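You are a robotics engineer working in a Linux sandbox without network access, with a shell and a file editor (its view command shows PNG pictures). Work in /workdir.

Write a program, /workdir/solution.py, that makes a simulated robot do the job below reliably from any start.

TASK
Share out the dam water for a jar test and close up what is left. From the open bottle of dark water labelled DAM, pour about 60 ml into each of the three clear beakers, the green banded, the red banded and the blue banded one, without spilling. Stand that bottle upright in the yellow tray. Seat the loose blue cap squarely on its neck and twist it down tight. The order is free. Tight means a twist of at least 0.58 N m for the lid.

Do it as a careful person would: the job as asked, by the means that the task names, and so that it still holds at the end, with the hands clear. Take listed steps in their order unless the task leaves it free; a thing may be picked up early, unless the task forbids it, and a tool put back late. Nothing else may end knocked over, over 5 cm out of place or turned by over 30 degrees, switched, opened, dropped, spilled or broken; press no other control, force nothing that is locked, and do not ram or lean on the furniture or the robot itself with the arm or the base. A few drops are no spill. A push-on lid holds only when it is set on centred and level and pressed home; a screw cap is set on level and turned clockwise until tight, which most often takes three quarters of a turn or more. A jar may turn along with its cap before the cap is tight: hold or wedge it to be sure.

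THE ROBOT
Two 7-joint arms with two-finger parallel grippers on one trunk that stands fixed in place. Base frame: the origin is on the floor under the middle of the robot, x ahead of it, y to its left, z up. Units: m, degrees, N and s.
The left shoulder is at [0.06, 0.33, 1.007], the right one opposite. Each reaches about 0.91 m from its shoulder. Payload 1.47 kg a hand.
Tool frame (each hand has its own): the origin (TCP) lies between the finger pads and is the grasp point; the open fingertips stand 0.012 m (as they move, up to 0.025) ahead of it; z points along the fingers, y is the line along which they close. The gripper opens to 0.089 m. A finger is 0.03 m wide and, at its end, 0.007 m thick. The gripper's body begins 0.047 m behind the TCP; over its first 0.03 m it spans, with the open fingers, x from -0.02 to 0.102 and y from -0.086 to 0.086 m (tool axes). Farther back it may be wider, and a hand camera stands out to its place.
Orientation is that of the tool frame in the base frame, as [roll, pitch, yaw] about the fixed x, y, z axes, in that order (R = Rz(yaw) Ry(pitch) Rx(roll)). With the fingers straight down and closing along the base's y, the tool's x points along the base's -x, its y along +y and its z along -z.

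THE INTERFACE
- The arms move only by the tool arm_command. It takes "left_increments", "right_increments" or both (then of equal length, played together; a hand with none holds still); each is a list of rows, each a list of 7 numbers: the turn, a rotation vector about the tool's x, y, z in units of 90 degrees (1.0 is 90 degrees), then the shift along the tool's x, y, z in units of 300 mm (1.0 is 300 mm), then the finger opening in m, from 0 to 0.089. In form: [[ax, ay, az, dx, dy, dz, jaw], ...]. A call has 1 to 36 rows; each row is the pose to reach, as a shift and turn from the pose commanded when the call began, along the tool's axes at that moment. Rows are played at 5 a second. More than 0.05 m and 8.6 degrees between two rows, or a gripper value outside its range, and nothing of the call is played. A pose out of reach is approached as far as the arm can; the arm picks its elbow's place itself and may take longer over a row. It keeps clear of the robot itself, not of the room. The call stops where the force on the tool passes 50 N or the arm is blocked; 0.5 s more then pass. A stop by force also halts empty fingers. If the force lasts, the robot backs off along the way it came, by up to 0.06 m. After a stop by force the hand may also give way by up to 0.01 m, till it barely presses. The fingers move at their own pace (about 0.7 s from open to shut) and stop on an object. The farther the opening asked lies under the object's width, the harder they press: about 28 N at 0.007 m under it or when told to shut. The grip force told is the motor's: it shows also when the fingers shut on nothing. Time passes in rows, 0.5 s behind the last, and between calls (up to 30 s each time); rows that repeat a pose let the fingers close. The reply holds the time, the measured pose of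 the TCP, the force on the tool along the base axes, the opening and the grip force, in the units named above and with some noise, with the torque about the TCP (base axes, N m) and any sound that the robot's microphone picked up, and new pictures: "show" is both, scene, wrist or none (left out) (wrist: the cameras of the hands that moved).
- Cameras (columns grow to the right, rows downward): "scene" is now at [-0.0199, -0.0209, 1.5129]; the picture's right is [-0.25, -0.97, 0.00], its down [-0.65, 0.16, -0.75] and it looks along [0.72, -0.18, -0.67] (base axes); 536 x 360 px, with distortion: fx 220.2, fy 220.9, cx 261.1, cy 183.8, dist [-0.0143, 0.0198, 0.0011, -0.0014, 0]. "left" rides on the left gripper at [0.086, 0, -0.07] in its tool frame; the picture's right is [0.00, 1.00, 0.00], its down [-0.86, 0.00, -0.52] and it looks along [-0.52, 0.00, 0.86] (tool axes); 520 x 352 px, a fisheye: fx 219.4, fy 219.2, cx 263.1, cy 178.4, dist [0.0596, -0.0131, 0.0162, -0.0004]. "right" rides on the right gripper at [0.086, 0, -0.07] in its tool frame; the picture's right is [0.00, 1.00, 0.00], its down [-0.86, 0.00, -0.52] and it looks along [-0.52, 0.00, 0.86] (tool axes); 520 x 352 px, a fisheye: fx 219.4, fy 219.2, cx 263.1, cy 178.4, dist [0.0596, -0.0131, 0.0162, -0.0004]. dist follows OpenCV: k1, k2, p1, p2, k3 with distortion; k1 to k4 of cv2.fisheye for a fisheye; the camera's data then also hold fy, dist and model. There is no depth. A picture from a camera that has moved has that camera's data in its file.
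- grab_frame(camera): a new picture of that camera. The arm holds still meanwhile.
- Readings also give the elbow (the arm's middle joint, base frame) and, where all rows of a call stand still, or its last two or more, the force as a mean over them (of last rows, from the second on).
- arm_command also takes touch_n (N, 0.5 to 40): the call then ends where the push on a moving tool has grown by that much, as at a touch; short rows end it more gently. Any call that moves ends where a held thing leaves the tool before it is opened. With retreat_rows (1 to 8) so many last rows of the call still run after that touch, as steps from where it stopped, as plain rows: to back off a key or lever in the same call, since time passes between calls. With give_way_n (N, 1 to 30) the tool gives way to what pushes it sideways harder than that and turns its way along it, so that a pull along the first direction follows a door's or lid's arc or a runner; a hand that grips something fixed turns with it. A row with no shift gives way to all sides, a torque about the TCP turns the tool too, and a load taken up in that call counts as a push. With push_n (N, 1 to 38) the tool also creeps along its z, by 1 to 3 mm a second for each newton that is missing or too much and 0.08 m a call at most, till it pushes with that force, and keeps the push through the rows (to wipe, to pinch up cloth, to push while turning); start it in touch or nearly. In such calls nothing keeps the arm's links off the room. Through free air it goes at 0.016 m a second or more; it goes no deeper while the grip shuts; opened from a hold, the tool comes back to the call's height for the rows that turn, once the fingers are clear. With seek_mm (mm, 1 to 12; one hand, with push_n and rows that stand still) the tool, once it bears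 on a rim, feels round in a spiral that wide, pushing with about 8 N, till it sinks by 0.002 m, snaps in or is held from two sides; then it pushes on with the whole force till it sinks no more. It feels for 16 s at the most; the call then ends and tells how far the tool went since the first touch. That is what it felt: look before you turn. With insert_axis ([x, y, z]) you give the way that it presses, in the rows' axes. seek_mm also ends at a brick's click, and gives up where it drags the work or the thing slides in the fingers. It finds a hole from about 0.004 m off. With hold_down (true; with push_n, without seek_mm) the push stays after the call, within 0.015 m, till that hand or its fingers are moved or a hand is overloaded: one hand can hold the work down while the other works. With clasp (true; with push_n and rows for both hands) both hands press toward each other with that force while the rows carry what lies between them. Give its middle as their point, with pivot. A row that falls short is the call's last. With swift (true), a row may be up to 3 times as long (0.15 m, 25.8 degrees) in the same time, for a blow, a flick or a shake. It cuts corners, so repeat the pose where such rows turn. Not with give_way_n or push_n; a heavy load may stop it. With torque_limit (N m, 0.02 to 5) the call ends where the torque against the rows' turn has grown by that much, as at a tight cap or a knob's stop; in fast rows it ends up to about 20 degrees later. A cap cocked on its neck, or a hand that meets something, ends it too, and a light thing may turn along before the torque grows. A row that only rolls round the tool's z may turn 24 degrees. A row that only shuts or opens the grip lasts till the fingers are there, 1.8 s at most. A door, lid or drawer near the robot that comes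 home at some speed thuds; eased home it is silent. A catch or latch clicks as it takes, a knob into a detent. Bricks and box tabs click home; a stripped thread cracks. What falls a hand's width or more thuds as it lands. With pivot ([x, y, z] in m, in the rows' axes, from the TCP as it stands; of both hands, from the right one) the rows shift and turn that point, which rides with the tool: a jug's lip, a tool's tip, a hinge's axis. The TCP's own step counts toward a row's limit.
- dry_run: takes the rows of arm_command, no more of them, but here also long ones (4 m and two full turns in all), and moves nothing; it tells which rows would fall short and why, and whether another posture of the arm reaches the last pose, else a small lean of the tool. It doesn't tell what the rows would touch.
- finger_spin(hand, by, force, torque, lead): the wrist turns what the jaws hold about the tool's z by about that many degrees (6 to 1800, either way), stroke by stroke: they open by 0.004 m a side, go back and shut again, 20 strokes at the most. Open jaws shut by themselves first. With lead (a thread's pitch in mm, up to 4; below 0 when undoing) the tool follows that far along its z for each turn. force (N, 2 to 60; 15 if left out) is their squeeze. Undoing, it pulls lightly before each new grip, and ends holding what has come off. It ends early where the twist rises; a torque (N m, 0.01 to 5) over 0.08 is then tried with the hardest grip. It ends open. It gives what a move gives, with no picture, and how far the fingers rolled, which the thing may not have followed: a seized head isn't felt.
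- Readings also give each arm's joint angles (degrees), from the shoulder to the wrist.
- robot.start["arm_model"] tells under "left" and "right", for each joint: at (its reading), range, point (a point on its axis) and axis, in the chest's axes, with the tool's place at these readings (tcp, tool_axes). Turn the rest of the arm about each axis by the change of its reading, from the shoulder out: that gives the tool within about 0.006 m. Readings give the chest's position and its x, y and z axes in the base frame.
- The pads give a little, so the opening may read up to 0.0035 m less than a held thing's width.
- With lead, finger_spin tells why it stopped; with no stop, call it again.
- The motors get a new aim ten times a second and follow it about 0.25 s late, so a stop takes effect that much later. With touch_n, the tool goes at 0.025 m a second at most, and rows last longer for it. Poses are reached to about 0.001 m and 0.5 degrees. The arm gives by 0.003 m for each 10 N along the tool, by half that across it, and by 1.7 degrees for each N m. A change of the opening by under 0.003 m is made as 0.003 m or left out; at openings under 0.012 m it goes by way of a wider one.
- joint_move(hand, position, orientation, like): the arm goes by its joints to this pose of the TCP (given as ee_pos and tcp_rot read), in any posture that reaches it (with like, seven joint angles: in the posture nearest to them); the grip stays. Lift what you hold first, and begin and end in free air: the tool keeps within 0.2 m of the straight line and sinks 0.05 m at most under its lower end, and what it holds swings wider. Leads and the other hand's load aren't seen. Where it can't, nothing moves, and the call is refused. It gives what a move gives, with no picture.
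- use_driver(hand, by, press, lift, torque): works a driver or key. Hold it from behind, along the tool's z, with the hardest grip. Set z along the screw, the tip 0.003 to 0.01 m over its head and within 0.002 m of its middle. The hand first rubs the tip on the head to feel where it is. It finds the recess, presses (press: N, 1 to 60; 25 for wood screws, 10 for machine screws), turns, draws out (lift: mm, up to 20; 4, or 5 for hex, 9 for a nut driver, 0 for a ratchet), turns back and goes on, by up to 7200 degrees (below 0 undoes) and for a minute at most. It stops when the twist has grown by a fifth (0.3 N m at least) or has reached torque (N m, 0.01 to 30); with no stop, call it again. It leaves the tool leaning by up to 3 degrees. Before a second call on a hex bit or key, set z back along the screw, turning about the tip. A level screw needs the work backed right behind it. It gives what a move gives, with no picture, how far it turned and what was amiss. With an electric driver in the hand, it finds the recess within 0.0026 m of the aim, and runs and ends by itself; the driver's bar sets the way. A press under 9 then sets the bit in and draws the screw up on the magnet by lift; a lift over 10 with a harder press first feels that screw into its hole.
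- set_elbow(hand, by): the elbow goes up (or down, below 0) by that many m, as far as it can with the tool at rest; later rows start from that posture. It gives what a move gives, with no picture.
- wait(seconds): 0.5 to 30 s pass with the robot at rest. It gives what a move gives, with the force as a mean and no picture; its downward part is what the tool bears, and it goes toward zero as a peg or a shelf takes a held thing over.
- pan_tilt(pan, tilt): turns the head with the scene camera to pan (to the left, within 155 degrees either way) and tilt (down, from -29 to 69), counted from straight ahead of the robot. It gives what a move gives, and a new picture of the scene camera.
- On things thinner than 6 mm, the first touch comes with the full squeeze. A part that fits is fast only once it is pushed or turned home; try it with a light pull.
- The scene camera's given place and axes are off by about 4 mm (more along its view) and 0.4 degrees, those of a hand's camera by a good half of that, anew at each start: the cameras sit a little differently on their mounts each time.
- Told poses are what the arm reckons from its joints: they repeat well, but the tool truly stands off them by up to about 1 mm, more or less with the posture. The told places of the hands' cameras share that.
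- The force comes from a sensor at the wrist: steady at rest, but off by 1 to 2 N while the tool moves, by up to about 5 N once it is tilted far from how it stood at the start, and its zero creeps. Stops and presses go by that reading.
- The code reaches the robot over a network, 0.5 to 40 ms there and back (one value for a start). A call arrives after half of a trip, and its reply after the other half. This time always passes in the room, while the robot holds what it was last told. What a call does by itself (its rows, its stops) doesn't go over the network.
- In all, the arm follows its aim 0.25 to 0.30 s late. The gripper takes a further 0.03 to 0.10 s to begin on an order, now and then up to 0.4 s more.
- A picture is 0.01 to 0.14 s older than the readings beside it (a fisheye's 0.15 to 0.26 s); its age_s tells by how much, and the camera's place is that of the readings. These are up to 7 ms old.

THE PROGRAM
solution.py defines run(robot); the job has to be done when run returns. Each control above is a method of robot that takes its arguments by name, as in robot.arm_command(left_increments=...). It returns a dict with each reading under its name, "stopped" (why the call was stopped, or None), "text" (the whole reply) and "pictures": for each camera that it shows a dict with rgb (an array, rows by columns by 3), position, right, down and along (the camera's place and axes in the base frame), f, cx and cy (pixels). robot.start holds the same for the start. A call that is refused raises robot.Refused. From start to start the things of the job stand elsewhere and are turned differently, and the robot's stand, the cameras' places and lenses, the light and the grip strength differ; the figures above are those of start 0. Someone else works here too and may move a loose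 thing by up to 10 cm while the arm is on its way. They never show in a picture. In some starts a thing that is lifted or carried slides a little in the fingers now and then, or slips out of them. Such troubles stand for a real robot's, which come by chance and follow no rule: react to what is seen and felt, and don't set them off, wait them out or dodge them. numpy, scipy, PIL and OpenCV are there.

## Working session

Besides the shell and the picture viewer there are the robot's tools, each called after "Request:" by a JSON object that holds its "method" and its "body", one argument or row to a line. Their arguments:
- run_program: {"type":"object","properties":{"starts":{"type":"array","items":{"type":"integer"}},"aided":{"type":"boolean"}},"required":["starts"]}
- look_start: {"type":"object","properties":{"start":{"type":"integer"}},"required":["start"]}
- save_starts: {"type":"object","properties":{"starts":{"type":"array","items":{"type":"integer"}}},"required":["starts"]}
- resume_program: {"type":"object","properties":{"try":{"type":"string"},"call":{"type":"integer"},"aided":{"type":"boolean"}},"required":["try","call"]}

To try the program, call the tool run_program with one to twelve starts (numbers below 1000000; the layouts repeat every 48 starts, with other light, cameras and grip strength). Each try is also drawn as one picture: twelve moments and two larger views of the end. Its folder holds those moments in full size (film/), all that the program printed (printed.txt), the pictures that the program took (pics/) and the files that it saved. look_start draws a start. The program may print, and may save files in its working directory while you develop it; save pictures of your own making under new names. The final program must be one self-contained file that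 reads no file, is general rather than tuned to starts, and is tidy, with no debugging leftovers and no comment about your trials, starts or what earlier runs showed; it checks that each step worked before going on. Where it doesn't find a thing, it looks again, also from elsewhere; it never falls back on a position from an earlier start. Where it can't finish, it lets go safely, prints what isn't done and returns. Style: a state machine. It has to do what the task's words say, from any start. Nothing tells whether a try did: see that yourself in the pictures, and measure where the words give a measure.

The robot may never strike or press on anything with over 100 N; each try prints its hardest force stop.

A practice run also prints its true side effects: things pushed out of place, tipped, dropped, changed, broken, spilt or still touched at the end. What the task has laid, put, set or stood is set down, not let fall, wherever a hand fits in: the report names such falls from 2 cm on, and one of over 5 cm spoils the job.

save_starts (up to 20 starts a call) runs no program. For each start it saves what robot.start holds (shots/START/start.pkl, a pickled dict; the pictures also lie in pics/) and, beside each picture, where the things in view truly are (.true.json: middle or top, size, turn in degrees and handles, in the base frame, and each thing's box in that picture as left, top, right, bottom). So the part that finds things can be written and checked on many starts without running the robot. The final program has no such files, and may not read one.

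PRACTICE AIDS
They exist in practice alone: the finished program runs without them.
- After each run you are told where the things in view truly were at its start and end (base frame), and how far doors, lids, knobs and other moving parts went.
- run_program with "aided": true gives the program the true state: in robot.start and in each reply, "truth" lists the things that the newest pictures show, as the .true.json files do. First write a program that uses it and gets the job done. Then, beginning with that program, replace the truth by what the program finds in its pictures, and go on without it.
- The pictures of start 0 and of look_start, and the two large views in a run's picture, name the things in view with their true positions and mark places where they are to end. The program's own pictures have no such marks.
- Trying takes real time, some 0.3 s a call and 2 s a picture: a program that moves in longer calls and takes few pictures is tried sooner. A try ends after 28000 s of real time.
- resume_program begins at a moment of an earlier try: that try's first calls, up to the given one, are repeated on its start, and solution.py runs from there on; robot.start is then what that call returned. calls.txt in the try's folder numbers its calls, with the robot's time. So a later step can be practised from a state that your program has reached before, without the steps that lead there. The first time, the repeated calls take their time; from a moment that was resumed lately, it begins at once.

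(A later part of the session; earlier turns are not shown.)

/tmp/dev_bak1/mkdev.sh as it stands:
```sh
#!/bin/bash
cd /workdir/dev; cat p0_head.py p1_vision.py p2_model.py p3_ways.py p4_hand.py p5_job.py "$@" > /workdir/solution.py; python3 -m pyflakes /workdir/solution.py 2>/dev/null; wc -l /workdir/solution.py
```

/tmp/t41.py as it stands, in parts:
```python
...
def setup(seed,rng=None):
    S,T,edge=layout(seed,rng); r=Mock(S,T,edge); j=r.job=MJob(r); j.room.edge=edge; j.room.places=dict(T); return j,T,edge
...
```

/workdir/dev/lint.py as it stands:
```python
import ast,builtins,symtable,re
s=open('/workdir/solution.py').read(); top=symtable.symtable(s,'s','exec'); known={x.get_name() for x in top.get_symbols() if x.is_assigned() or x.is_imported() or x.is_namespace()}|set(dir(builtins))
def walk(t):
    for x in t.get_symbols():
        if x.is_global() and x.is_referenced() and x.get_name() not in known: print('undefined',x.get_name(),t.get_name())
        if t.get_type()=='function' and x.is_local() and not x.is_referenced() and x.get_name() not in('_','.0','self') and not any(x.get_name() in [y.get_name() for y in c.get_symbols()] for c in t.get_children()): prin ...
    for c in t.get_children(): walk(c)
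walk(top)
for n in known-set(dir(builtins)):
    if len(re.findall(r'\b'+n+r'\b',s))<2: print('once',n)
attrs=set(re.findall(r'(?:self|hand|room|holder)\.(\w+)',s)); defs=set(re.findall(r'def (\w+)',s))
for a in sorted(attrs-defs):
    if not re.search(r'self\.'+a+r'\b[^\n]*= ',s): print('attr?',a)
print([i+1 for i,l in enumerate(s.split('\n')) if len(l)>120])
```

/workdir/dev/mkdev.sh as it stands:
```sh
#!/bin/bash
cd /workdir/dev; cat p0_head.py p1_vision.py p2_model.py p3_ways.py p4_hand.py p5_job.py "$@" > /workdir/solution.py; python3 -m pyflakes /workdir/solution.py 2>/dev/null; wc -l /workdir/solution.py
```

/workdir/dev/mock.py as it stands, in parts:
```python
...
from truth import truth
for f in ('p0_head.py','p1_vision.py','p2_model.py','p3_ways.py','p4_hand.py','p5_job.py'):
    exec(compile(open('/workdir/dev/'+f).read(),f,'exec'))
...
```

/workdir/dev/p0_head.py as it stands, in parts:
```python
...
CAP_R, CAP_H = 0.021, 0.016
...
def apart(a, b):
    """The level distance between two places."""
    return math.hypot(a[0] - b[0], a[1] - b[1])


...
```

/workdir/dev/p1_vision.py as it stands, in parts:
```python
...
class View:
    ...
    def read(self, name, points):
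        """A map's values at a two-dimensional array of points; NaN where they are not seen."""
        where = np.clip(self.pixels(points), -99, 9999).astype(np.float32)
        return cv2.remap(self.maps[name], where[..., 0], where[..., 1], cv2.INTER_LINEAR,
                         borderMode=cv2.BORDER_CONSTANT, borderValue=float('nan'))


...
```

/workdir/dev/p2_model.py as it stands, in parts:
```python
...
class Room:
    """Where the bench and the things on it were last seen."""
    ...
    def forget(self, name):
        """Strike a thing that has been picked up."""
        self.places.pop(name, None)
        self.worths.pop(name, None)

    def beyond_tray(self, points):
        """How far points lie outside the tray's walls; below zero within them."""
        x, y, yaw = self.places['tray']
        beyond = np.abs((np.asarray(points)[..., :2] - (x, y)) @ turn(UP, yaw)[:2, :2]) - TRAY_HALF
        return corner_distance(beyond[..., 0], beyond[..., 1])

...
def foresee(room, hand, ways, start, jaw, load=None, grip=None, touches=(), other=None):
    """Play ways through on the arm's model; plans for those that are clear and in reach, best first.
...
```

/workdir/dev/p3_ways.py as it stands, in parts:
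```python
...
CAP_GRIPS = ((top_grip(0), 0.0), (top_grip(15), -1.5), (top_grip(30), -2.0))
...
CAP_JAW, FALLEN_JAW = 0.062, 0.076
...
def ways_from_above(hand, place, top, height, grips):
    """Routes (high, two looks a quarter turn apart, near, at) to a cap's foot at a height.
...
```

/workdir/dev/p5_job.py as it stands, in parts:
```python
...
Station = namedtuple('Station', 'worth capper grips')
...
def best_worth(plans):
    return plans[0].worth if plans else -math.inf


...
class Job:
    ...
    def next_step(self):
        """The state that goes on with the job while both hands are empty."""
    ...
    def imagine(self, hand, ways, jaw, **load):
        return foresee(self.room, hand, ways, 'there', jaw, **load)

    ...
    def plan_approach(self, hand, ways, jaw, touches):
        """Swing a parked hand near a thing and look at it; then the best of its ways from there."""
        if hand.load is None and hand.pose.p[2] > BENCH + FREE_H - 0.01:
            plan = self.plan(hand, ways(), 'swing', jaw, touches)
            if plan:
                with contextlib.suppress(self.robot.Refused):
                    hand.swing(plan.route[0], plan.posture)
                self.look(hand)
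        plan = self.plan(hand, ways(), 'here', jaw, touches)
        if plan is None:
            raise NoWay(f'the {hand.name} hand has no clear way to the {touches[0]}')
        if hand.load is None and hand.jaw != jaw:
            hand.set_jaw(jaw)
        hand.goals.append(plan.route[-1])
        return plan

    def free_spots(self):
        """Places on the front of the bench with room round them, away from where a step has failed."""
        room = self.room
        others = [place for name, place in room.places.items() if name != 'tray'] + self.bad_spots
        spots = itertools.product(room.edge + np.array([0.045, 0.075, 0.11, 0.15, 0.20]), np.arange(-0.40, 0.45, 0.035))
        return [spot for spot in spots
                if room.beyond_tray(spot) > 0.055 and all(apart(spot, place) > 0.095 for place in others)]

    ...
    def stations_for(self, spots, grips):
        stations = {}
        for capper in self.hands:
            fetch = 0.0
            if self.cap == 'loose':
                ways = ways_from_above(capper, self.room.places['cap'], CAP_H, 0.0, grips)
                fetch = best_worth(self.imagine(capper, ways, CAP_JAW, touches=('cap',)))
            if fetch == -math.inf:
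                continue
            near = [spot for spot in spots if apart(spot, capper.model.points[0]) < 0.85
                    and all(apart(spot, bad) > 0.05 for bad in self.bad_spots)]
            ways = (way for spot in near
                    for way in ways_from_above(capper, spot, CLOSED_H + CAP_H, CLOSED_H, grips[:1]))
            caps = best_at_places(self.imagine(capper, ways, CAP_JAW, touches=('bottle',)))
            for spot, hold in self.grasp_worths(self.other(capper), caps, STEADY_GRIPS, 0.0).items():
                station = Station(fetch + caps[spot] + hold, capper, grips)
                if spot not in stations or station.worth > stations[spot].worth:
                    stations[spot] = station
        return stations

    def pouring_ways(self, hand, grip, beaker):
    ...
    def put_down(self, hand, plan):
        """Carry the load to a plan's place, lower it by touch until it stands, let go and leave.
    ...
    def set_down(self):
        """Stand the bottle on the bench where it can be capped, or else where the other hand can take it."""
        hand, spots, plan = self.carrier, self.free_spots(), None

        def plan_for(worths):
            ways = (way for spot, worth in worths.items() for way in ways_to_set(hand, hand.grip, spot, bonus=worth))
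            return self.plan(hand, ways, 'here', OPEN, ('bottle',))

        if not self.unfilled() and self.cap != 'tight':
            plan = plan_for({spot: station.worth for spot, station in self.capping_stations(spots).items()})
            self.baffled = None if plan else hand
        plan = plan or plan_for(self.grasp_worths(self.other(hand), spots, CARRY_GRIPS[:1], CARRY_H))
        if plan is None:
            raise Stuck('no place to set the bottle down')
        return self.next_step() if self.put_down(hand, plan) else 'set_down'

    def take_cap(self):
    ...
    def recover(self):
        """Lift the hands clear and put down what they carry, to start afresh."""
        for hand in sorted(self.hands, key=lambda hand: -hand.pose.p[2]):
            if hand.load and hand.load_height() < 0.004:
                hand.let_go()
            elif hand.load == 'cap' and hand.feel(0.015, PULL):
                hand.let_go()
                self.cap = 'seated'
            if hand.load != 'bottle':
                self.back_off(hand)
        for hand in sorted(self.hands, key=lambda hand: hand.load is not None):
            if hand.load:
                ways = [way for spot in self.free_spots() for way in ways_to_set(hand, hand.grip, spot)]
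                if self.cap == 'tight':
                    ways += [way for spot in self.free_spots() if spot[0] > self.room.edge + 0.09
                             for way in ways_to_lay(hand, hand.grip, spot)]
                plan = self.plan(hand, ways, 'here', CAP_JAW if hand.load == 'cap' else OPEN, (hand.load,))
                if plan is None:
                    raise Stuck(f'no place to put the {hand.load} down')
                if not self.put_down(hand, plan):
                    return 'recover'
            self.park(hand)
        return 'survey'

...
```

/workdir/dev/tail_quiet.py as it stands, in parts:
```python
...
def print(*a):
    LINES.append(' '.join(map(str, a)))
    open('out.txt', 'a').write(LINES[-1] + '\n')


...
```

```bash
cd /workdir/dev; cp p5_job.py p5_a.bak; cat > /tmp/tst.py <<'EOF'
import sys; args=sys.argv[1:]; sys.argv=['x']
exec(open('/tmp/t41.py').read().split("if __name__=='__main__':\n  SL")[0])
def spots(j,xs,dy):
    room=j.room; others=[p for n,p in room.places.items() if n!='tray']
    return [s for s in itertools.product(room.edge+np.array(xs),np.arange(-0.40,0.45,dy)) if room.beyond_tray(s)>0.055 and all(apart(s,p)>0.095 for p in others)]
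for seed in map(int,args):
    j,T,edge=setup(seed); j.room.forget('bottle'); row=[]
    for xs,dy in (([0.045,0.075,0.11,0.15,0.20],.035),([0.045,0.065,0.085,0.11,0.135,0.165,0.20],.0175)):
        ws=[]; t0=time.time()
        for k in range(2):
            rng=np.random.default_rng(seed*7+k)
            j.room.places={n:p+np.r_[rng.normal(0,.003,2),np.zeros(len(p)-2)] for n,p in T.items() if n!='bottle'}; j.room.edge=edge+rng.normal(0,.003)
            sp=spots(j,xs,dy); st=j.stations_for(sp,CAP_GRIPS)
            ws.append((len(st),round(max((s.worth for s in st.values()),default=-99),1)))
        row.append((ws,round((time.time()-t0)/2,1)))
    print(seed,*row,flush=True)
EOF
(python3 /tmp/tst.py $(seq 0 2 47) > /tmp/a.txt & python3 /tmp/tst.py $(seq 1 2 47) > /tmp/b.txt; wait); cat /tmp/a.txt /tmp/b.txt | sort -n | sed 's/np.float64//g'
```

```text
0 ([(7, (-1.9)), (7, (-1.9))], 1.4) ([(21, (-1.9)), (20, (-1.9))], 3.1)
1 ([(24, (-1.7)), (23, (-1.7))], 2.4) ([(65, (-1.7)), (61, (-1.7))], 5.2)
2 ([(21, (-1.7)), (27, (-1.6))], 2.7) ([(60, (-1.6)), (70, (-1.6))], 7.7)
3 ([(20, (-1.9)), (23, (-1.9))], 2.1) ([(60, (-1.9)), (65, (-1.9))], 6.0)
4 ([(22, (-1.7)), (22, (-1.7))], 2.2) ([(58, (-1.7)), (63, (-1.7))], 5.2)
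5 ([(3, (-2.7)), (1, (-3.4))], 1.3) ([(6, (-2.7)), (3, (-3.0))], 3.1)
6 ([(12, (-3.3)), (12, (-3.3))], 1.7) ([(37, (-3.2)), (35, (-3.3))], 4.0)
7 ([(5, (-3.0)), (6, (-3.1))], 1.2) ([(13, (-3.0)), (15, (-3.1))], 2.4)
8 ([(14, (-2.9)), (13, (-2.7))], 1.7) ([(32, (-2.6)), (28, (-2.7))], 3.6)
9 ([(3, (-2.4)), (3, (-2.3))], 1.3) ([(9, (-2.4)), (9, (-2.3))], 2.6)
10 ([(9, (-2.0)), (8, (-2.0))], 1.8) ([(24, (-1.8)), (22, (-1.8))], 3.9)
11 ([(30, (-2.2)), (29, (-2.1))], 2.6) ([(84, (-2.1)), (78, (-2.0))], 7.4)
12 ([(6, (-2.7)), (7, (-2.5))], 1.4) ([(16, (-2.6)), (16, (-2.4))], 3.3)
13 ([(0, -99), (0, -99)], 0.8) ([(0, -99), (0, -99)], 2.0)
14 ([(29, (-2.8)), (29, (-3.0))], 2.3) ([(78, (-2.6)), (76, (-3.0))], 5.9)
15 ([(6, (-3.3)), (9, (-2.6))], 1.1) ([(16, (-3.3)), (24, (-2.6))], 2.3)
16 ([(20, (-1.7)), (21, (-1.7))], 2.7) ([(46, (-1.7)), (53, (-1.7))], 6.9)
17 ([(40, (-1.6)), (42, (-1.6))], 3.4) ([(103, (-1.5)), (111, (-1.5))], 9.3)
18 ([(34, (-1.7)), (32, (-1.8))], 2.6) ([(90, (-1.7)), (84, (-1.8))], 6.3)
19 ([(4, (-3.6)), (5, (-3.1))], 2.0) ([(11, (-3.6)), (12, (-3.1))], 4.4)
20 ([(10, (-2.1)), (11, (-2.2))], 2.0) ([(26, (-2.1)), (32, (-2.2))], 4.6)
21 ([(12, (-1.8)), (14, (-1.9))], 1.6) ([(35, (-1.8)), (42, (-1.9))], 4.1)
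22 ([(11, (-3.4)), (12, (-3.4))], 1.5) ([(31, (-3.4)), (33, (-3.3))], 3.1)
23 ([(4, (-2.8)), (6, (-2.6))], 1.8) ([(12, (-2.6)), (16, (-2.5))], 4.3)
24 ([(33, (-1.9)), (30, (-1.8))], 2.5) ([(88, (-1.9)), (83, (-1.7))], 6.5)
25 ([(2, (-3.9)), (1, (-3.2))], 1.4) ([(6, (-3.9)), (6, (-3.2))], 3.2)
26 ([(8, (-2.2)), (9, (-2.1))], 1.9) ([(23, (-2.2)), (20, (-2.1))], 4.2)
27 ([(4, (-2.6)), (4, (-2.3))], 1.7) ([(8, (-2.6)), (15, (-2.3))], 3.8)
28 ([(9, (-1.7)), (11, (-1.7))], 1.4) ([(28, (-1.7)), (33, (-1.7))], 3.3)
29 ([(8, (-2.4)), (13, (-2.4))], 1.6) ([(22, (-2.4)), (33, (-2.4))], 3.7)
30 ([(15, (-1.7)), (16, (-1.8))], 1.6) ([(45, (-1.7)), (45, (-1.8))], 3.5)
31 ([(23, (-1.7)), (21, (-1.8))], 3.0) ([(63, (-1.7)), (61, (-1.8))], 7.6)
32 ([(4, (-3.8)), (5, (-3.9))], 0.8) ([(9, (-3.8)), (17, (-3.9))], 1.7)
33 ([(12, (-2.0)), (12, (-2.0))], 2.0) ([(28, (-1.9)), (33, (-1.8))], 4.8)
34 ([(11, (-1.7)), (11, (-1.8))], 1.6) ([(36, (-1.7)), (34, (-1.8))], 4.3)
35 ([(9, (-1.9)), (11, (-1.8))], 1.8) ([(24, (-1.9)), (26, (-1.8))], 4.4)
36 ([(1, (-3.6)), (0, -99)], 1.1) ([(3, (-3.4)), (2, (-3.5))], 2.7)
37 ([(27, (-1.9)), (31, (-1.7))], 2.7) ([(75, (-1.7)), (85, (-1.7))], 6.6)
38 ([(5, (-1.8)), (7, (-2.0))], 1.4) ([(16, (-1.8)), (18, (-2.0))], 3.5)
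39 ([(2, (-7.0)), (2, (-6.4))], 1.6) ([(7, (-4.5)), (7, (-4.2))], 3.8)
40 ([(24, (-3.1)), (23, (-3.5))], 2.1) ([(65, (-3.1)), (66, (-3.5))], 5.9)
41 ([(1, (-7.3)), (1, (-6.6))], 1.3) ([(3, (-4.8)), (3, (-5.1))], 2.9)
42 ([(2, (-2.2)), (1, (-6.6))], 1.1) ([(8, (-2.2)), (8, (-2.2))], 2.8)
43 ([(5, (-5.1)), (5, (-6.5))], 1.4) ([(14, (-5.1)), (14, (-6.5))], 3.3)
44 ([(19, (-2.3)), (20, (-2.6))], 1.9) ([(56, (-2.3)), (58, (-2.6))], 4.6)
45 ([(17, (-1.7)), (17, (-1.7))], 1.8) ([(47, (-1.7)), (45, (-1.7))], 4.3)
46 ([(3, (-2.2)), (1, (-2.3))], 1.1) ([(7, (-2.2)), (6, (-2.3))], 2.5)
47 ([(19, (-1.8)), (19, (-1.8))], 2.4) ([(50, (-1.7)), (53, (-1.7))], 6.4)
```

```bash
cd /workdir/dev; python3 - <<'EOF'
s=open('p5_job.py').read()
def rep(a,b):
    global s
    assert s.count(a)==1,(a,s.count(a))
    s=s.replace(a,b)
rep("""            self.baffled = None if plan else hand
""","""            if plan is None:
                self.baffled, self.bad_spots = hand, []
""")
rep("""        return self.next_step() if self.put_down(hand, plan) else 'set_down'
""","""        if not self.put_down(hand, plan):
            return 'set_down'
        return 'recover' if self.baffled else self.next_step()
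""")
rep("""        spots = itertools.product(room.edge + np.array([0.045, 0.075, 0.11, 0.15, 0.20]), np.arange(-0.40, 0.45, 0.035))
        return [spot for spot in spots
""","""        depths = np.array([0.045, 0.065, 0.085, 0.11, 0.135, 0.165, 0.20])
        return [spot for spot in itertools.product(room.edge + depths, np.arange(-0.40, 0.45, 0.0175))
""")
open('p5_job.py','w').write(s)
EOF
export NOISE=0.002; (python3 mock.py $(seq 0 2 47) > /tmp/ma.txt 2>&1 & python3 mock.py $(seq 1 2 47) > /tmp/mb.txt 2>&1; wait); cat /tmp/ma.txt /tmp/mb.txt | sort -n > /tmp/mock_all.txt; grep -c Done /tmp/mock_all.txt;  grep -v '^#' /tmp/mock_all.txt | awk '!/Done. takes 2 rec 0/ || /\[\(-([6-9]|[1-9][0-9])\./' | cut -c1-150; awk '{for(i=1;i<NF;i++) if($i=="cpu") print $(i+1)}' /tmp/mock_all.txt | sort -n | tail -3
```

```text
48
6 Done. takes 3 rec 0 cap right sim 324 cpu 12 worst [(-4.3, 'bottle', 'right'), (-3.0, 'bottle', 'left')]
11 Done. takes 3 rec 0 cap left sim 336 cpu 18 worst [(-3.3, 'bottle', 'right'), (-2.1, 'bottle', 'right')]
13 Done. takes 2 rec 0 cap right sim 333 cpu 11 worst [(-7.7, 'bottle', 'left'), (-2.7, 'cap', 'left')]
24 Done. takes 3 rec 0 cap left sim 333 cpu 16 worst [(-3.2, 'bottle', 'left'), (-2.9, 'bottle', 'right')]
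27 Done. takes 3 rec 0 cap right sim 332 cpu 13 worst [(-3.9, 'bottle', 'right'), (-2.7, 'bottle', 'left')]
33 Done. takes 3 rec 0 cap left sim 334 cpu 16 worst [(-3.3, 'bottle', 'right'), (-2.0, 'bottle', 'left')]
36 Done. takes 2 rec 0 cap left sim 308 cpu 7 worst [(-6.1, 'bottle', 'right'), (-3.1, 'cap', 'left')]
39 Done. takes 3 rec 0 cap left sim 332 cpu 15 worst [(-8.5, 'cap', 'left'), (-8.0, 'bottle', 'right')]
41 Done. takes 2 rec 0 cap left sim 312 cpu 8 worst [(-8.7, 'bottle', 'right'), (-5.2, 'bottle', 'right')]
43 Done. takes 2 rec 0 cap right sim 297 cpu 9 worst [(-8.2, 'bottle', 'right'), (-4.9, 'cap', 'right')]
16
16
18
```

```bash
cd /workdir/dev; for s in 39 41 43; do for rs in 0 1; do RS=$rs NOISE=0.002 python3 mock.py -v $s | grep -v "SVLOG\|beaker has\|'green',)\|'red',)\|'blue',)\|^pour" | cut -c1-130 | tr '\n' '|' | sed 's/array//g; s/  */ /g'; echo; echo; done; done
```

```text
{'bottle': [0.695, 0.246], 'green': [0.584, -0.1], 'red': [0.637, -0.492], 'blue': [0.59, -0.339], 'tray': [0.694, 0.243, 51.0]}|survey|take_bottle| plan right ('bottle',) -2.25 (([ 0.79, -0.04]), 22)|set_down| plan right ('bottle',) -8.04 (([0.595, 0.073]), 22)|take_bottle| plan right ('bottle',) -2.34 (([0.595, 0.073]), 22)|set_down| plan right ('bottle',) -6.32 (([0.595, 0.073]), 22)|take_cap| plan left ('cap',) -8.53 (([ 0.629, -0.02 ]), 90)| plan left ('cap',) -1.27 |steady_bottle| plan right ('bottle',) -2.83 (([0.594, 0.073]), 5)|seat_cap| plan left ('bottle',) -1.11 (([0.596, 0.07 ]), 90)|tighten| plan left ('bottle',) -0.75 (([0.595, 0.074]), 90)| the cap bears a twist of 1.10 N m|leave_bottle|take_bottle| plan left ('bottle',) -2.38 (([0.594, 0.072]), 22)|stand_in_tray| plan left ('bottle',) -0.42 (([0.695, 0.246]), 22)|survey|Done.||39 Done. takes 3 rec 0 cap left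 sim 332 cpu 15 worst [(-8.5, 'cap', 'left'), (-8.0, 'bottle', 'right')]|

{'bottle': [0.695, 0.244], 'green': [0.584, -0.1], 'red': [0.637, -0.492], 'blue': [0.59, -0.339], 'tray': [0.694, 0.243, 51.0]}|survey|take_bottle| plan right ('bottle',) -2.26 (([ 0.789, -0.04 ]), 22)|set_down| plan right ('bottle',) -8.16 (([0.595, 0.073]), 22)|take_cap| plan left ('cap',) -7.8 (([ 0.631, -0.022]), 90)| plan left ('cap',) -0.46 |steady_bottle| plan right ('bottle',) -2.86 (([0.597, 0.073]), 5)|seat_cap| plan left ('bottle',) -1.01 (([0.596, 0.074]), 90)|tighten| plan left ('bottle',) -0.76 (([0.596, 0.069]), 90)| the cap bears a twist of 1.10 N m|leave_bottle|take_bottle| plan left ('bottle',) -2.38 (([0.595, 0.074]), 22)|stand_in_tray| plan left ('bottle',) -0.42 (([0.695, 0.244]), 22)|survey|Done.||39 Done. takes 2 rec 0 cap left sim 308 cpu 9 worst [(-8.2, 'bottle', 'right'), (-7.8, 'cap', 'left')]|

{'bottle': [0.631, 0.13], 'green': [0.662, -0.339], 'red': [0.666, -0.562], 'blue': [0.639, -0.22], 'tray': [0.634, 0.128, 91.0]}|survey|take_bottle| plan right ('bottle',) -5.23 (([ 0.768, -0.174]), 22)|set_down| plan right ('bottle',) -8.74 (([0.595, 0.388]), 22)|take_cap| plan left ('cap',) -2.31 (([ 0.628, -0.099]), 75)| plan left ('cap',) 0.08 |steady_bottle| plan right ('bottle',) -3.66 (([0.594, 0.388]), 5)|seat_cap| plan left ('bottle',) -1.55 (([0.595, 0.385]), 75)|tighten| plan left ('bottle',) -0.89 (([0.595, 0.392]), 90)| the cap bears a twist of 1.10 N m|leave_bottle|take_bottle| plan left ('bottle',) -1.72 (([0.599, 0.39 ]), 22)|stand_in_tray| plan left ('bottle',) -0.49 (([0.631, 0.13 ]), 22)|survey|Done.||41 Done. takes 2 rec 0 cap left sim 312 cpu 8 worst [(-8.7, 'bottle', 'right'), (-5.2, 'bottle', 'right')]|

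{'bottle': [0.633, 0.123], 'green': [0.662, -0.339], 'red': [0.666, -0.562], 'blue': [0.639, -0.22], 'tray': [0.634, 0.128, 91.0]}|survey|take_bottle| plan right ('bottle',) -4.53 (([ 0.77 , -0.175]), 22)|set_down| plan right ('bottle',) -8.79 (([0.595, 0.388]), 22)|take_cap| plan left ('cap',) -2.36 (([ 0.631, -0.093]), 75)|take_cap| plan left ('cap',) -2.25 (([ 0.624, -0.103]), 75)| plan left ('cap',) 0.07 |steady_bottle| plan right ('bottle',) -3.8 (([0.596, 0.386]), 5)|seat_cap| plan left ('bottle',) -1.43 (([0.596, 0.386]), 75)|tighten| plan left ('bottle',) -0.82 (([0.599, 0.392]), 90)| the cap bears a twist of 1.10 N m|leave_bottle|take_bottle| plan left ('bottle',) -1.72 (([0.595, 0.388]), 22)|stand_in_tray| plan left ('bottle',) -0.49 (([0.633, 0.123]), 22)|survey|Done.||41 Done. takes 2 rec 0 cap left sim 319 cpu 10 worst [(-8.8, 'bottle', 'right'), (-4.5, 'bottle', 'right')]|

{'bottle': [0.682, 0.314], 'green': [0.613, -0.148], 'red': [0.631, -0.587], 'blue': [0.591, -0.331], 'tray': [0.681, 0.31, 91.0]}|survey|take_bottle| plan right ('bottle',) -2.3 (([ 0.742, -0.183]), 22)|set_down| plan right ('bottle',) -8.23 (([0.595, 0.02 ]), 22)|take_cap| plan right ('cap',) -4.91 (([ 0.63 , -0.244]), 90)| plan right ('cap',) -0.63 |steady_bottle| plan left ('bottle',) -2.28 (([0.595, 0.02 ]), 5)|seat_cap| plan right ('bottle',) -1.6 (([0.598, 0.022]), 90)|tighten| plan right ('bottle',) -1.33 (([0.594, 0.024]), 90)| the cap bears a twist of 1.10 N m|leave_bottle|take_bottle| plan left ('bottle',) -1.73 (([0.596, 0.022]), 22)|stand_in_tray| plan left ('bottle',) -0.54 (([0.682, 0.314]), 22)|survey|Done.||43 Done. takes 2 rec 0 cap right sim 297 cpu 9 worst [(-8.2, 'bottle', 'right'), (-4.9, 'cap', 'right')]|

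{'bottle': [0.68, 0.311], 'green': [0.613, -0.148], 'red': [0.631, -0.587], 'blue': [0.591, -0.331], 'tray': [0.681, 0.31, 91.0]}|survey|take_bottle| plan right ('bottle',) -2.17 (([ 0.746, -0.185]), 22)|set_down| plan right ('bottle',) -8.87 (([0.595, 0.02 ]), 22)|take_cap| plan right ('cap',) -6.04 (([ 0.629, -0.249]), 90)| plan right ('cap',) -0.74 |steady_bottle| plan left ('bottle',) -2.32 (([0.596, 0.024]), 5)|seat_cap| plan right ('bottle',) -1.49 (([0.597, 0.021]), 90)|tighten| plan right ('bottle',) -1.15 (([0.588, 0.02 ]), 90)| the cap bears a twist of 1.10 N m|leave_bottle|take_bottle| plan left ('bottle',) -1.73 (([0.599, 0.019]), 22)|stand_in_tray| plan left ('bottle',) -0.54 (([0.68 , 0.311]), 22)|survey|Done.||43 Done. takes 2 rec 0 cap right sim 297 cpu 9 worst [(-8.9, 'bottle', 'right'), (-6.0, 'cap', 'right')]|
```

```bash
cd /workdir/dev; python3 - <<'EOF'
s=open('p5_job.py').read()
def rep(a,b):
    global s
    assert s.count(a)==1,(a,s.count(a))
    s=s.replace(a,b)
rep("""            fetch = 0.0
            if self.cap == 'loose':
                ways = ways_from_above(capper, self.room.places['cap'], CAP_H, 0.0, grips)
                fetch = best_worth(self.imagine(capper, ways, CAP_JAW, touches=('cap',)))
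            if fetch == -math.inf:
                continue
            near = [spot for spot in spots if apart(spot, capper.model.points[0]) < 0.85
                    and all(apart(spot, bad) > 0.05 for bad in self.bad_spots)]
""","""            fetch = self.fetching_worth(capper, grips, self.room)
            if fetch == -math.inf:
                continue
            near = [spot for spot in spots if apart(spot, capper.model.points[0]) < 0.85
                    and all(apart(spot, bad) > 0.05 for bad in self.bad_spots)]
""")
rep("""                station = Station(fetch + caps[spot] + hold, capper, grips)
                if spot not in stations or station.worth > stations[spot].worth:
                    stations[spot] = station
        return stations
""","""                crowds = self.cap == 'loose' and apart(spot, self.room.places['cap']) < 0.17
                worth = self.fetching_worth(capper, grips, self.room.having('bottle', spot)) if crowds else fetch
                worth += caps[spot] + hold
                if worth > (stations[spot].worth if spot in stations else -math.inf):
                    stations[spot] = Station(worth, capper, grips)
        return stations

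    def fetching_worth(self, hand, grips, room):
        if self.cap != 'loose':
            return 0.0
        ways = ways_from_above(hand, room.places['cap'], CAP_H, 0.0, grips)
        return best_worth(foresee(room, hand, ways, 'there', CAP_JAW, touches=('cap',)))
""")
open('p5_job.py','w').write(s)
s=open('p2_model.py').read()
rep('''    def beyond_tray(self, points):
''','''    def having(self, name, place):
        """The room as it would be with a thing put at a place."""
        room = Room()
        room.edge, room.places = self.edge, {**self.places, name: np.array(place)}
        return room

    def beyond_tray(self, points):
''')
open('p2_model.py','w').write(s)
EOF
export NOISE=0.002; (python3 mock.py $(seq 0 2 47) > /tmp/ma.txt 2>&1 & python3 mock.py $(seq 1 2 47) > /tmp/mb.txt 2>&1; wait); cat /tmp/ma.txt /tmp/mb.txt | sort -n > /tmp/mock_all.txt; grep -c Done /tmp/mock_all.txt;  grep -v '^#' /tmp/mock_all.txt | awk '!/Done. takes 2 rec 0/ || /\[\(-([6-9]|[1-9][0-9])\./' | cut -c1-150; awk '{for(i=1;i<NF;i++) if($i=="cpu") print $(i+1)}' /tmp/mock_all.txt | sort -n | tail -3;  for s in 39; do for rs in 0 1 2; do RS=$rs NOISE=0.002 python3 mock.py -v $s | grep -v "SVLOG\|beaker has\|'green',)\|'red',)\|'blue',)\|^pour" | cut -c1-130 | tr '\n' '|' | sed 's/array//g; s/  */ /g'; echo; echo; done; done
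```

```text
48
6 Done. takes 3 rec 0 cap right sim 324 cpu 13 worst [(-4.3, 'bottle', 'right'), (-3.0, 'bottle', 'left')]
11 Done. takes 3 rec 0 cap left sim 335 cpu 21 worst [(-3.8, 'bottle', 'right'), (-2.4, 'bottle', 'right')]
13 Done. takes 2 rec 0 cap right sim 333 cpu 11 worst [(-7.7, 'bottle', 'left'), (-2.7, 'cap', 'left')]
24 Done. takes 3 rec 0 cap left sim 329 cpu 20 worst [(-3.2, 'bottle', 'left'), (-2.9, 'bottle', 'right')]
27 Done. takes 3 rec 0 cap right sim 332 cpu 14 worst [(-3.9, 'bottle', 'right'), (-2.7, 'bottle', 'left')]
33 Done. takes 3 rec 0 cap left sim 333 cpu 17 worst [(-3.5, 'bottle', 'right'), (-2.1, 'bottle', 'right')]
36 Done. takes 2 rec 0 cap left sim 307 cpu 8 worst [(-6.5, 'bottle', 'right'), (-2.5, 'cap', 'left')]
39 Done. takes 2 rec 1 cap right sim 337 cpu 12 worst [(-11.3, 'bottle', 'right'), (-5.2, 'cap', 'right')]
41 Done. takes 2 rec 0 cap left sim 312 cpu 9 worst [(-8.7, 'bottle', 'right'), (-5.2, 'bottle', 'right')]
43 Done. takes 2 rec 0 cap right sim 297 cpu 10 worst [(-8.2, 'bottle', 'right'), (-4.9, 'cap', 'right')]
20
20
21
{'bottle': [0.696, 0.242], 'green': [0.584, -0.1], 'red': [0.637, -0.492], 'blue': [0.59, -0.339], 'tray': [0.694, 0.243, 51.0]}|survey|take_bottle| plan right ('bottle',) -2.25 (([ 0.79, -0.04]), 22)|set_down| plan right ('bottle',) -11.29 (([ 0.595, -0.225]), 22)|take_cap| plan right ('cap',) -5.17 (([ 0.63 , -0.024]), 60)| plan right ('cap',) None | no way to carry the cap|recover|survey|take_cap| plan right ('cap',) -4.58 (([ 0.631, -0.023]), 60)| plan right ('cap',) -3.7 |steady_bottle| plan left ('bottle',) -4.1 (([ 0.594, -0.225]), 5)|seat_cap| plan right ('bottle',) -2.03 (([ 0.594, -0.224]), 60)|tighten| plan right ('bottle',) -0.99 (([ 0.595, -0.228]), 90)| the cap bears a twist of 1.10 N m|leave_bottle|take_bottle|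 plan left ('bottle',) -3.77 (([ 0.598, -0.226]), 22)|stand_in_tray| plan left ('bottle',) -1.4 (([0.696, 0.242]), 22)|survey|Done.||39 Done. takes 2 rec 1 cap right sim 337 cpu 11 worst [(-11.3, 'bottle', 'right'), (-5.2, 'cap', 'right')]|

{'bottle': [0.691, 0.242], 'green': [0.584, -0.1], 'red': [0.637, -0.492], 'blue': [0.59, -0.339], 'tray': [0.694, 0.243, 51.0]}|survey|take_bottle| plan right ('bottle',) -2.26 (([ 0.789, -0.04 ]), 22)|set_down| plan right ('bottle',) -9.87 (([ 0.595, -0.225]), 22)|take_cap| plan right ('cap',) -4.35 (([ 0.633, -0.026]), 60)| plan right ('cap',) None | no way to carry the cap|recover|survey|take_cap| plan right ('cap',) -5.11 (([ 0.631, -0.027]), 60)| plan right ('cap',) -3.02 |steady_bottle| plan left ('bottle',) -5.93 (([ 0.596, -0.226]), 5)|seat_cap| plan right ('bottle',) -1.92 (([ 0.595, -0.224]), 60)|tighten| plan right ('bottle',) -0.99 (([ 0.597, -0.227]), 90)| the cap bears a twist of 1.10 N m|leave_bottle|take_bottle| plan left ('bottle',) -3.49 (([ 0.593, -0.225]), 22)|stand_in_tray| plan left ('bottle',) -1.4 (([0.691, 0.242]), 22)|survey|Done.||39 Done. takes 2 rec 1 cap right sim 337 cpu 11 worst [(-9.9, 'bottle', 'right'), (-5.9, 'bottle', 'left')]|

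{'bottle': [0.691, 0.243], 'green': [0.584, -0.1], 'red': [0.637, -0.492], 'blue': [0.59, -0.339], 'tray': [0.694, 0.243, 51.0]}|survey|take_bottle| plan right ('bottle',) -2.22 (([ 0.787, -0.039]), 22)|set_down| plan right ('bottle',) -11.28 (([ 0.595, -0.225]), 22)|take_cap| plan right ('cap',) -4.95 (([ 0.631, -0.026]), 60)| plan right ('cap',) None | no way to carry the cap|recover|survey|take_cap| plan right ('cap',) -3.7 (([ 0.629, -0.022]), 60)| plan right ('cap',) -3.64 |steady_bottle| plan left ('bottle',) -4.47 (([ 0.591, -0.223]), 5)|seat_cap| plan right ('bottle',) -1.52 (([ 0.597, -0.225]), 60)|tighten| plan right ('bottle',) -1.09 (([ 0.597, -0.225]), 90)| the cap bears a twist of 1.10 N m|leave_bottle|take_bottle| plan right ('bottle',) -3.99 (([ 0.594, -0.225]), 22)|stand_in_tray| plan right ('bottle',) -1.61 (([0.691, 0.243]), 22)|survey|Done.||39 Done. takes 2 rec 1 cap right sim 341 cpu 11 worst [(-11.3, 'bottle', 'right'), (-5.0, 'cap', 'right')]|
```

```bash
cd /workdir; for d in runs/0[4-6]*_start*; do s=${d##*start}; s=${s%%_*}; m=$((s%48)); if [ $m = 39 ] || [ $m = 41 ] || [ $m = 43 ] || [ $m = 36 ] || [ $m = 13 ]; then echo "$d ($m): $(grep -v 'beaker has\|slid by\|^pour' $d/printed.txt | tr '\n' '|' | cut -c1-330)"; fi; done
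```

```text
runs/051_start3060 (36): survey|take_bottle|  the bottle has slid too far and has to be gripped anew|recover|survey|take_bottle|set_down|set_down|take_cap|steady_bottle|seat_cap|tighten|  the cap bears a twist of 0.80 N m|leave_bottle|take_bottle|stand_in_tray|survey|Done.|
runs/051_start3063 (39): survey|take_bottle|  the bottle has slid too far and has to be gripped anew|recover|recover|survey|take_bottle|set_down|take_cap|steady_bottle|seat_cap|seat_cap|tighten|  the cap bears a twist of 0.72 N m|leave_bottle|take_bottle|stand_in_tray|survey|Done.|
runs/051_start3065 (41): survey|take_bottle|  the bottle has slid too far and has to be gripped anew|recover|survey|take_bottle|set_down|set_down|take_cap|steady_bottle|seat_cap|tighten|  the cap bears a twist of 0.70 N m|leave_bottle|take_bottle|stand_in_tray|survey|Done.|
runs/051_start3067 (43): survey|take_bottle|set_down|set_down|take_cap|steady_bottle|seat_cap|tighten|  the cap bears a twist of 0.67 N m|leave_bottle|take_bottle|stand_in_tray|stand_in_tray|stand_in_tray|survey|Done.|
runs/055_start3085 (13): survey|take_bottle|set_down|take_cap|steady_bottle|seat_cap|tighten|  the cap bears a twist of 0.65 N m|leave_bottle|take_bottle|stand_in_tray|survey|Done.|
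runs/066_start3108 (36): survey|take_bottle|  the bottle has slid too far and has to be gripped anew|recover|survey|take_bottle|  the bottle has left the right hand|recover|survey|take_bottle|  the bottle has left the right hand|recover|survey|take_bottle|  the bottle has slid too far and has to be gripped anew|recover|recover|survey|take_bottle|  the b
runs/066_start3111 (39): survey|take_bottle|set_down|take_cap|steady_bottle|seat_cap|tighten|  the cap bears a twist of 0.64 N m|leave_bottle|take_bottle|stand_in_tray|survey|Done.|
runs/066_start3113 (41): survey|take_bottle|  the right hand has no clear way to the bottle|recover|survey|take_bottle|  the right hand has no clear way to the bottle|recover|survey|take_bottle|  the right hand has no clear way to the bottle|recover|survey|take_bottle|set_down|set_down|take_cap|steady_bottle|seat_cap|  the right hand has no clear way to
runs/066_start3115 (43): survey|take_bottle|set_down|set_down|take_cap|steady_bottle|seat_cap|tighten|  the cap bears a twist of 0.66 N m|leave_bottle|take_bottle|stand_in_tray|stand_in_tray|survey|Done.|
```

```bash
cd /workdir/dev; sed "s/'p5_job.py'/'p5_v10.bak'/" mock.py > /tmp/mock10.py; export NOISE=0.0015; 
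(for rs in 0 100 200 300 400; do RS=$rs PYTHONPATH=/workdir/dev python3 /tmp/mock10.py 13 25 36 39 41 42 43; done > /tmp/a.txt 2>&1 & for rs in 0 100 200 300 400; do RS=$rs python3 mock.py 13 25 36 39 41 42 43; done > /tmp/b.txt 2>&1; wait); paste <(sort -n -s /tmp/a.txt | sed "s/sim.*worst//; s/'//g" | cut -c1-90) <(sort -n -s /tmp/b.txt| sed "s/sim.*worst//; s/'//g" | cut -c1-90) | column -t -s $'\t'
```

```text
bash: column: command not found
```

```bash
paste <(sort -n -s /tmp/a.txt | sed "s/sim.*worst//; s/'//g" | cut -c1-90) <(sort -n -s /tmp/b.txt| sed "s/sim.*worst//; s/'//g" | cut -c1-90)
```

```text
Traceback (most recent call last):	13 Done. takes 2 rec 0 cap right  [(-7.7, bottle, left), (-2.7, cap, left)]
  File "/tmp/mock10.py", line 6, in <module>	13 Done. takes 2 rec 0 cap right  [(-7.7, bottle, left), (-2.7, cap, left)]
    exec(compile(open(/workdir/dev/+f).read(),f,exec))	13 Done. takes 2 rec 0 cap right  [(-7.7, bottle, left), (-2.7, cap, left)]
  File "p0_head.py", line 14, in <module>	13 Done. takes 2 rec 0 cap right  [(-7.6, bottle, left), (-2.7, cap, left)]
    import cv2	25 Done. takes 2 rec 0 cap left  [(-4.4, bottle, left), (-2.3, cap, left)]
ModuleNotFoundError: No module named cv2	25 Done. takes 2 rec 0 cap left  [(-4.9, bottle, left), (-2.8, cap, left)]
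Traceback (most recent call last):	25 Done. takes 2 rec 0 cap left  [(-4.4, bottle, left), (-3.6, cap, left)]
  File "/tmp/mock10.py", line 6, in <module>	25 Done. takes 2 rec 0 cap left  [(-5.3, bottle, left), (-4.2, cap, left)]
    exec(compile(open(/workdir/dev/+f).read(),f,exec))	25 Done. takes 2 rec 0 cap left  [(-5.2, bottle, left), (-3.3, cap, left)]
  File "p0_head.py", line 14, in <module>	36 Done. takes 2 rec 0 cap left  [(-6.3, bottle, right), (-2.6, cap, left)]
    import cv2	36 Done. takes 2 rec 0 cap left  [(-6.4, bottle, right), (-2.8, cap, left)]
ModuleNotFoundError: No module named cv2	36 Done. takes 2 rec 0 cap left  [(-6.4, bottle, right), (-2.7, cap, left)]
Traceback (most recent call last):	36 Done. takes 2 rec 0 cap left  [(-6.2, bottle, right), (-2.6, cap, left)]
  File "/tmp/mock10.py", line 6, in <module>	39 Done. takes 2 rec 1 cap right  [(-11.0, bottle, right), (-5.0, cap, right)]
    exec(compile(open(/workdir/dev/+f).read(),f,exec))	39 Done. takes 2 rec 0 cap right  [(-10.4, bottle, right), (-4.5, bottle, left)]
  File "p0_head.py", line 14, in <module>	39 Done. takes 2 rec 0 cap right  [(-10.1, bottle, right), (-4.8, cap, right)]
    import cv2	39 Done. takes 2 rec 0 cap right  [(-9.4, bottle, right), (-4.3, bottle, left)]
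ModuleNotFoundError: No module named cv2	41 Done. takes 2 rec 0 cap left  [(-8.7, bottle, right), (-5.5, bottle, right)]
Traceback (most recent call last):	41 Done. takes 2 rec 0 cap left  [(-8.8, bottle, right), (-5.7, bottle, right)]
  File "/tmp/mock10.py", line 6, in <module>	41 Done. takes 2 rec 0 cap left  [(-8.7, bottle, right), (-6.1, bottle, right)]
    exec(compile(open(/workdir/dev/+f).read(),f,exec))	41 Done. takes 2 rec 0 cap left  [(-8.6, bottle, right), (-6.2, bottle, right)]
  File "p0_head.py", line 14, in <module>	42 Done. takes 2 rec 0 cap right  [(-4.2, bottle, right), (-2.4, blue, right)]
    import cv2	42 Done. takes 2 rec 0 cap right  [(-4.1, bottle, right), (-2.7, cap, right)]
ModuleNotFoundError: No module named cv2	42 Done. takes 2 rec 0 cap right  [(-4.3, bottle, right), (-2.4, blue, right)]
Traceback (most recent call last):	42 Done. takes 2 rec 0 cap right  [(-4.2, bottle, right), (-2.4, blue, right)]
  File "/tmp/mock10.py", line 6, in <module>	42 Done. takes 2 rec 0 cap right  [(-4.1, bottle, right), (-2.5, blue, right)]
    exec(compile(open(/workdir/dev/+f).read(),f,exec))	43 Done. takes 2 rec 0 cap right  [(-8.3, bottle, right), (-4.9, cap, right)]
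  File "p0_head.py", line 14, in <module>	43 Done. takes 2 rec 0 cap right  [(-7.9, bottle, right), (-5.0, cap, right)]
    import cv2	43 Done. takes 2 rec 0 cap right  [(-7.9, bottle, right), (-3.7, cap, right)]
ModuleNotFoundError: No module named cv2	43 Done. takes 2 rec 0 cap right  [(-8.0, bottle, right), (-4.6, cap, right)]
```

```bash
cd /workdir/dev; cp /tmp/mock10.py mock10.py; export NOISE=0.0015; 
(for rs in 0 100 200; do RS=$rs python3 mock10.py 13 25 36 39 41 42 43; done > /tmp/a.txt 2>&1 & for rs in 300 400; do RS=$rs python3 mock10.py 13 25 36 39 41 42 43; done > /tmp/a2.txt 2>&1; wait); cat /tmp/a.txt /tmp/a2.txt | sort -n -s | sed "s/sim.*worst//; s/'//g" | cut -c1-110
```

```text
13 Done. takes 2 rec 0 cap left  [(-17.0, bottle, left), (-10.1, bottle, right)]
13 Done. takes 2 rec 0 cap right  [(-7.7, bottle, left), (-2.7, cap, left)]
13 Done. takes 3 rec 1 cap right  [(-16.5, bottle, left), (-8.1, bottle, left)]
13 Done. takes 3 rec 0 cap right  [(-16.1, bottle, left), (-7.5, bottle, left)]
13 Done. takes 2 rec 0 cap right  [(-7.6, bottle, left), (-2.7, cap, left)]
25 Done. takes 2 rec 0 cap left  [(-3.9, bottle, left), (-2.3, cap, left)]
25 Done. takes 2 rec 0 cap left  [(-4.4, bottle, left), (-2.8, cap, left)]
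25 Done. takes 2 rec 0 cap left  [(-4.0, bottle, left), (-3.6, cap, left)]
25 Done. takes 2 rec 0 cap left  [(-4.7, bottle, left), (-4.2, cap, left)]
25 Done. takes 2 rec 0 cap left  [(-4.6, bottle, left), (-3.3, cap, left)]
36 Done. takes 2 rec 0 cap left  [(-6.0, bottle, right), (-3.2, cap, left)]
36 Done. takes 2 rec 0 cap left  [(-5.8, bottle, right), (-3.2, cap, left)]
36 Done. takes 2 rec 0 cap left  [(-5.8, bottle, right), (-3.4, cap, left)]
36 Done. takes 2 rec 0 cap left  [(-5.9, bottle, right), (-3.2, cap, left)]
36 Done. takes 2 rec 0 cap left  [(-5.8, bottle, right), (-3.2, cap, left)]
39 Done. takes 2 rec 1 cap right  [(-11.0, bottle, right), (-5.0, cap, right)]
39 Done. takes 2 rec 0 cap right  [(-10.4, bottle, right), (-4.5, bottle, left)]
39 Done. takes 2 rec 0 cap right  [(-9.7, bottle, right), (-5.1, bottle, left)]
39 Done. takes 2 rec 0 cap right  [(-10.1, bottle, right), (-4.8, cap, right)]
39 Done. takes 2 rec 0 cap right  [(-9.4, bottle, right), (-4.3, bottle, left)]
41 Done. takes 2 rec 0 cap left  [(-9.1, bottle, right), (-5.5, bottle, right)]
41 Done. takes 2 rec 0 cap left  [(-8.9, bottle, right), (-5.8, bottle, right)]
41 Done. takes 2 rec 0 cap left  [(-8.8, bottle, right), (-6.1, bottle, right)]
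41 Done. takes 2 rec 0 cap left  [(-8.6, bottle, right), (-6.2, bottle, right)]
41 Done. takes 2 rec 0 cap left  [(-9.1, bottle, right), (-6.5, bottle, right)]
42 Done. takes 2 rec 0 cap left  [(-3.8, bottle, right), (-3.0, cap, left)]
42 Done. takes 2 rec 0 cap left  [(-3.8, bottle, right), (-2.8, cap, left)]
42 Done. takes 2 rec 0 cap left  [(-3.7, bottle, right), (-2.8, cap, left)]
42 Done. takes 2 rec 0 cap left  [(-3.7, bottle, right), (-3.0, cap, left)]
42 Done. takes 2 rec 0 cap left  [(-3.7, bottle, right), (-2.9, cap, left)]
43 Done. takes 2 rec 0 cap right  [(-8.3, bottle, right), (-4.9, cap, right)]
43 Done. takes 2 rec 0 cap right  [(-9.4, bottle, right), (-4.6, cap, right)]
43 Done. takes 2 rec 0 cap right  [(-7.9, bottle, right), (-5.0, cap, right)]
43 Done. takes 2 rec 0 cap right  [(-7.9, bottle, right), (-3.7, cap, right)]
43 Done. takes 2 rec 0 cap right  [(-8.0, bottle, right), (-4.6, cap, right)]
```

```bash
cd /workdir/dev; ./mkdev.sh; python3 lint.py | head -20; awk 'length>120' ../solution.py; wc -l ../solution.py; diff clean_v10.py ../solution.py; rm -f mock10.py
```

```text
1749 /workdir/solution.py
unused step path
unused swing path
unused place find_rim
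unused place band_colour
unused box see_leaning
unused mark genexpr
unused jaw fingertip_balls
unused linkage hand_balls
unused radius gaps
unused level gaps
unused worth foresee
unused grip ways_to_pour
unused here rows
unused others free_spots
attr? DRUMS
attr? WIDTHS
[]
1749 ../solution.py
662a663,668
>     def having(self, name, place):
>         """The room as it would be with a thing put at a place."""
>         room = Room()
>         room.edge, room.places = self.edge, {**self.places, name: np.array(place)}
>         return room
> 
1142a1149
>         self.baffled = None     # a hand that has found no way on with the bottle: the other one tries next
1158a1166,1167
>             if isinstance(trouble, NoWay) and state == 'take_bottle':
>                 self.baffled = self.carrier
1188a1198
>         self.baffled = None
1270,1271c1280,1281
<         spots = itertools.product(room.edge + np.array([0.045, 0.075, 0.11, 0.15, 0.20]), np.arange(-0.40, 0.45, 0.035))
<         return [spot for spot in spots
---
>         depths = np.array([0.045, 0.065, 0.085, 0.11, 0.135, 0.165, 0.20])
>         return [spot for spot in itertools.product(room.edge + depths, np.arange(-0.40, 0.45, 0.0175))
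1289,1292c1299
<             fetch = 0.0
<             if self.cap == 'loose':
<                 ways = ways_from_above(capper, self.room.places['cap'], CAP_H, 0.0, grips)
<                 fetch = best_worth(self.imagine(capper, ways, CAP_JAW, touches=('cap',)))
---
>             fetch = self.fetching_worth(capper, grips, self.room)
1301,1303c1308,1312
<                 station = Station(fetch + caps[spot] + hold, capper, grips)
<                 if spot not in stations or station.worth > stations[spot].worth:
<                     stations[spot] = station
---
>                 crowds = self.cap == 'loose' and apart(spot, self.room.places['cap']) < 0.17
>                 worth = self.fetching_worth(capper, grips, self.room.having('bottle', spot)) if crowds else fetch
>                 worth += caps[spot] + hold
>                 if worth > (stations[spot].worth if spot in stations else -math.inf):
>                     stations[spot] = Station(worth, capper, grips)
1305a1315,1320
>     def fetching_worth(self, hand, grips, room):
>         if self.cap != 'loose':
>             return 0.0
>         ways = ways_from_above(hand, room.places['cap'], CAP_H, 0.0, grips)
>         return best_worth(foresee(room, hand, ways, 'there', CAP_JAW, touches=('cap',)))
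> 
1473c1488
<         hand = self.carrier = max(self.hands, key=self.fitness)
---
>         hand = self.carrier = max(self.hands, key=lambda hand: self.fitness(hand) - 20 * (hand is self.baffled))
1479a1495
>         self.baffled = None
1567,1573c1583,1593
<         hand, spots = self.carrier, self.free_spots()
<         if self.unfilled() or self.cap == 'tight':
<             worths = self.grasp_worths(self.other(hand), spots, CARRY_GRIPS[:1], CARRY_H)
<         else:
<             worths = {spot: station.worth for spot, station in self.capping_stations(spots).items()}
<         ways = (way for spot, worth in worths.items() for way in ways_to_set(hand, hand.grip, spot, bonus=worth))
<         plan = self.plan(hand, ways, 'here', OPEN, ('bottle',))
---
>         hand, spots, plan = self.carrier, self.free_spots(), None
> 
>         def plan_for(worths):
>             ways = (way for spot, worth in worths.items() for way in ways_to_set(hand, hand.grip, spot, bonus=worth))
>             return self.plan(hand, ways, 'here', OPEN, ('bottle',))
> 
>         if not self.unfilled() and self.cap != 'tight':
>             plan = plan_for({spot: station.worth for spot, station in self.capping_stations(spots).items()})
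>             if plan is None:
>                 self.baffled, self.bad_spots = hand, []
>         plan = plan or plan_for(self.grasp_worths(self.other(hand), spots, CARRY_GRIPS[:1], CARRY_H))
1576c1596,1598
<         return self.next_step() if self.put_down(hand, plan) else 'set_down'
---
>         if not self.put_down(hand, plan):
>             return 'set_down'
>         return 'recover' if self.baffled else self.next_step()
```

```bash
cd /workdir/dev; export NOISE=0.002; (python3 mock.py -d $(seq 0 2 71) 135 139 > /tmp/ma.txt 2>&1 & python3 mock.py -d $(seq 1 2 71) 87 129 > /tmp/mb.txt 2>&1; wait); cat /tmp/ma.txt /tmp/mb.txt | sort -n > /tmp/mock_all.txt; grep -c Done /tmp/mock_all.txt; wc -l /tmp/mock_all.txt; grep -v '^#' /tmp/mock_all.txt | awk '!/Done. takes [23] rec 0/ || /\[\(-([7-9]|[1-9][0-9])\./' | cut -c1-150
```

```text
76
76 /tmp/mock_all.txt
14 Done. takes 2 rec 0 cap right sim 308 cpu 14 worst [(-7.4, 'bottle', 'left'), (-5.7, 'bottle', 'left')]
36 Done. takes 2 rec 0 cap left sim 307 cpu 9 worst [(-7.0, 'bottle', 'right'), (-3.1, 'cap', 'left')]
41 Done. takes 2 rec 0 cap left sim 312 cpu 10 worst [(-8.7, 'bottle', 'right'), (-5.2, 'bottle', 'right')]
61 Done. takes 3 rec 2 cap left sim 420 cpu 21 worst [(-4.1, 'bottle', 'right'), (-3.9, 'bottle', 'right')]
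87 Done. takes 2 rec 0 cap right sim 304 cpu 11 worst [(-9.3, 'bottle', 'right'), (-4.8, 'cap', 'right')]
135 Done. takes 2 rec 0 cap left sim 305 cpu 10 worst [(-7.4, 'bottle', 'right'), (-4.7, 'cap', 'left')]
```

```bash
cd /workdir/dev; cp ../solution.py clean_v11.py
```

```text
(no output)
```

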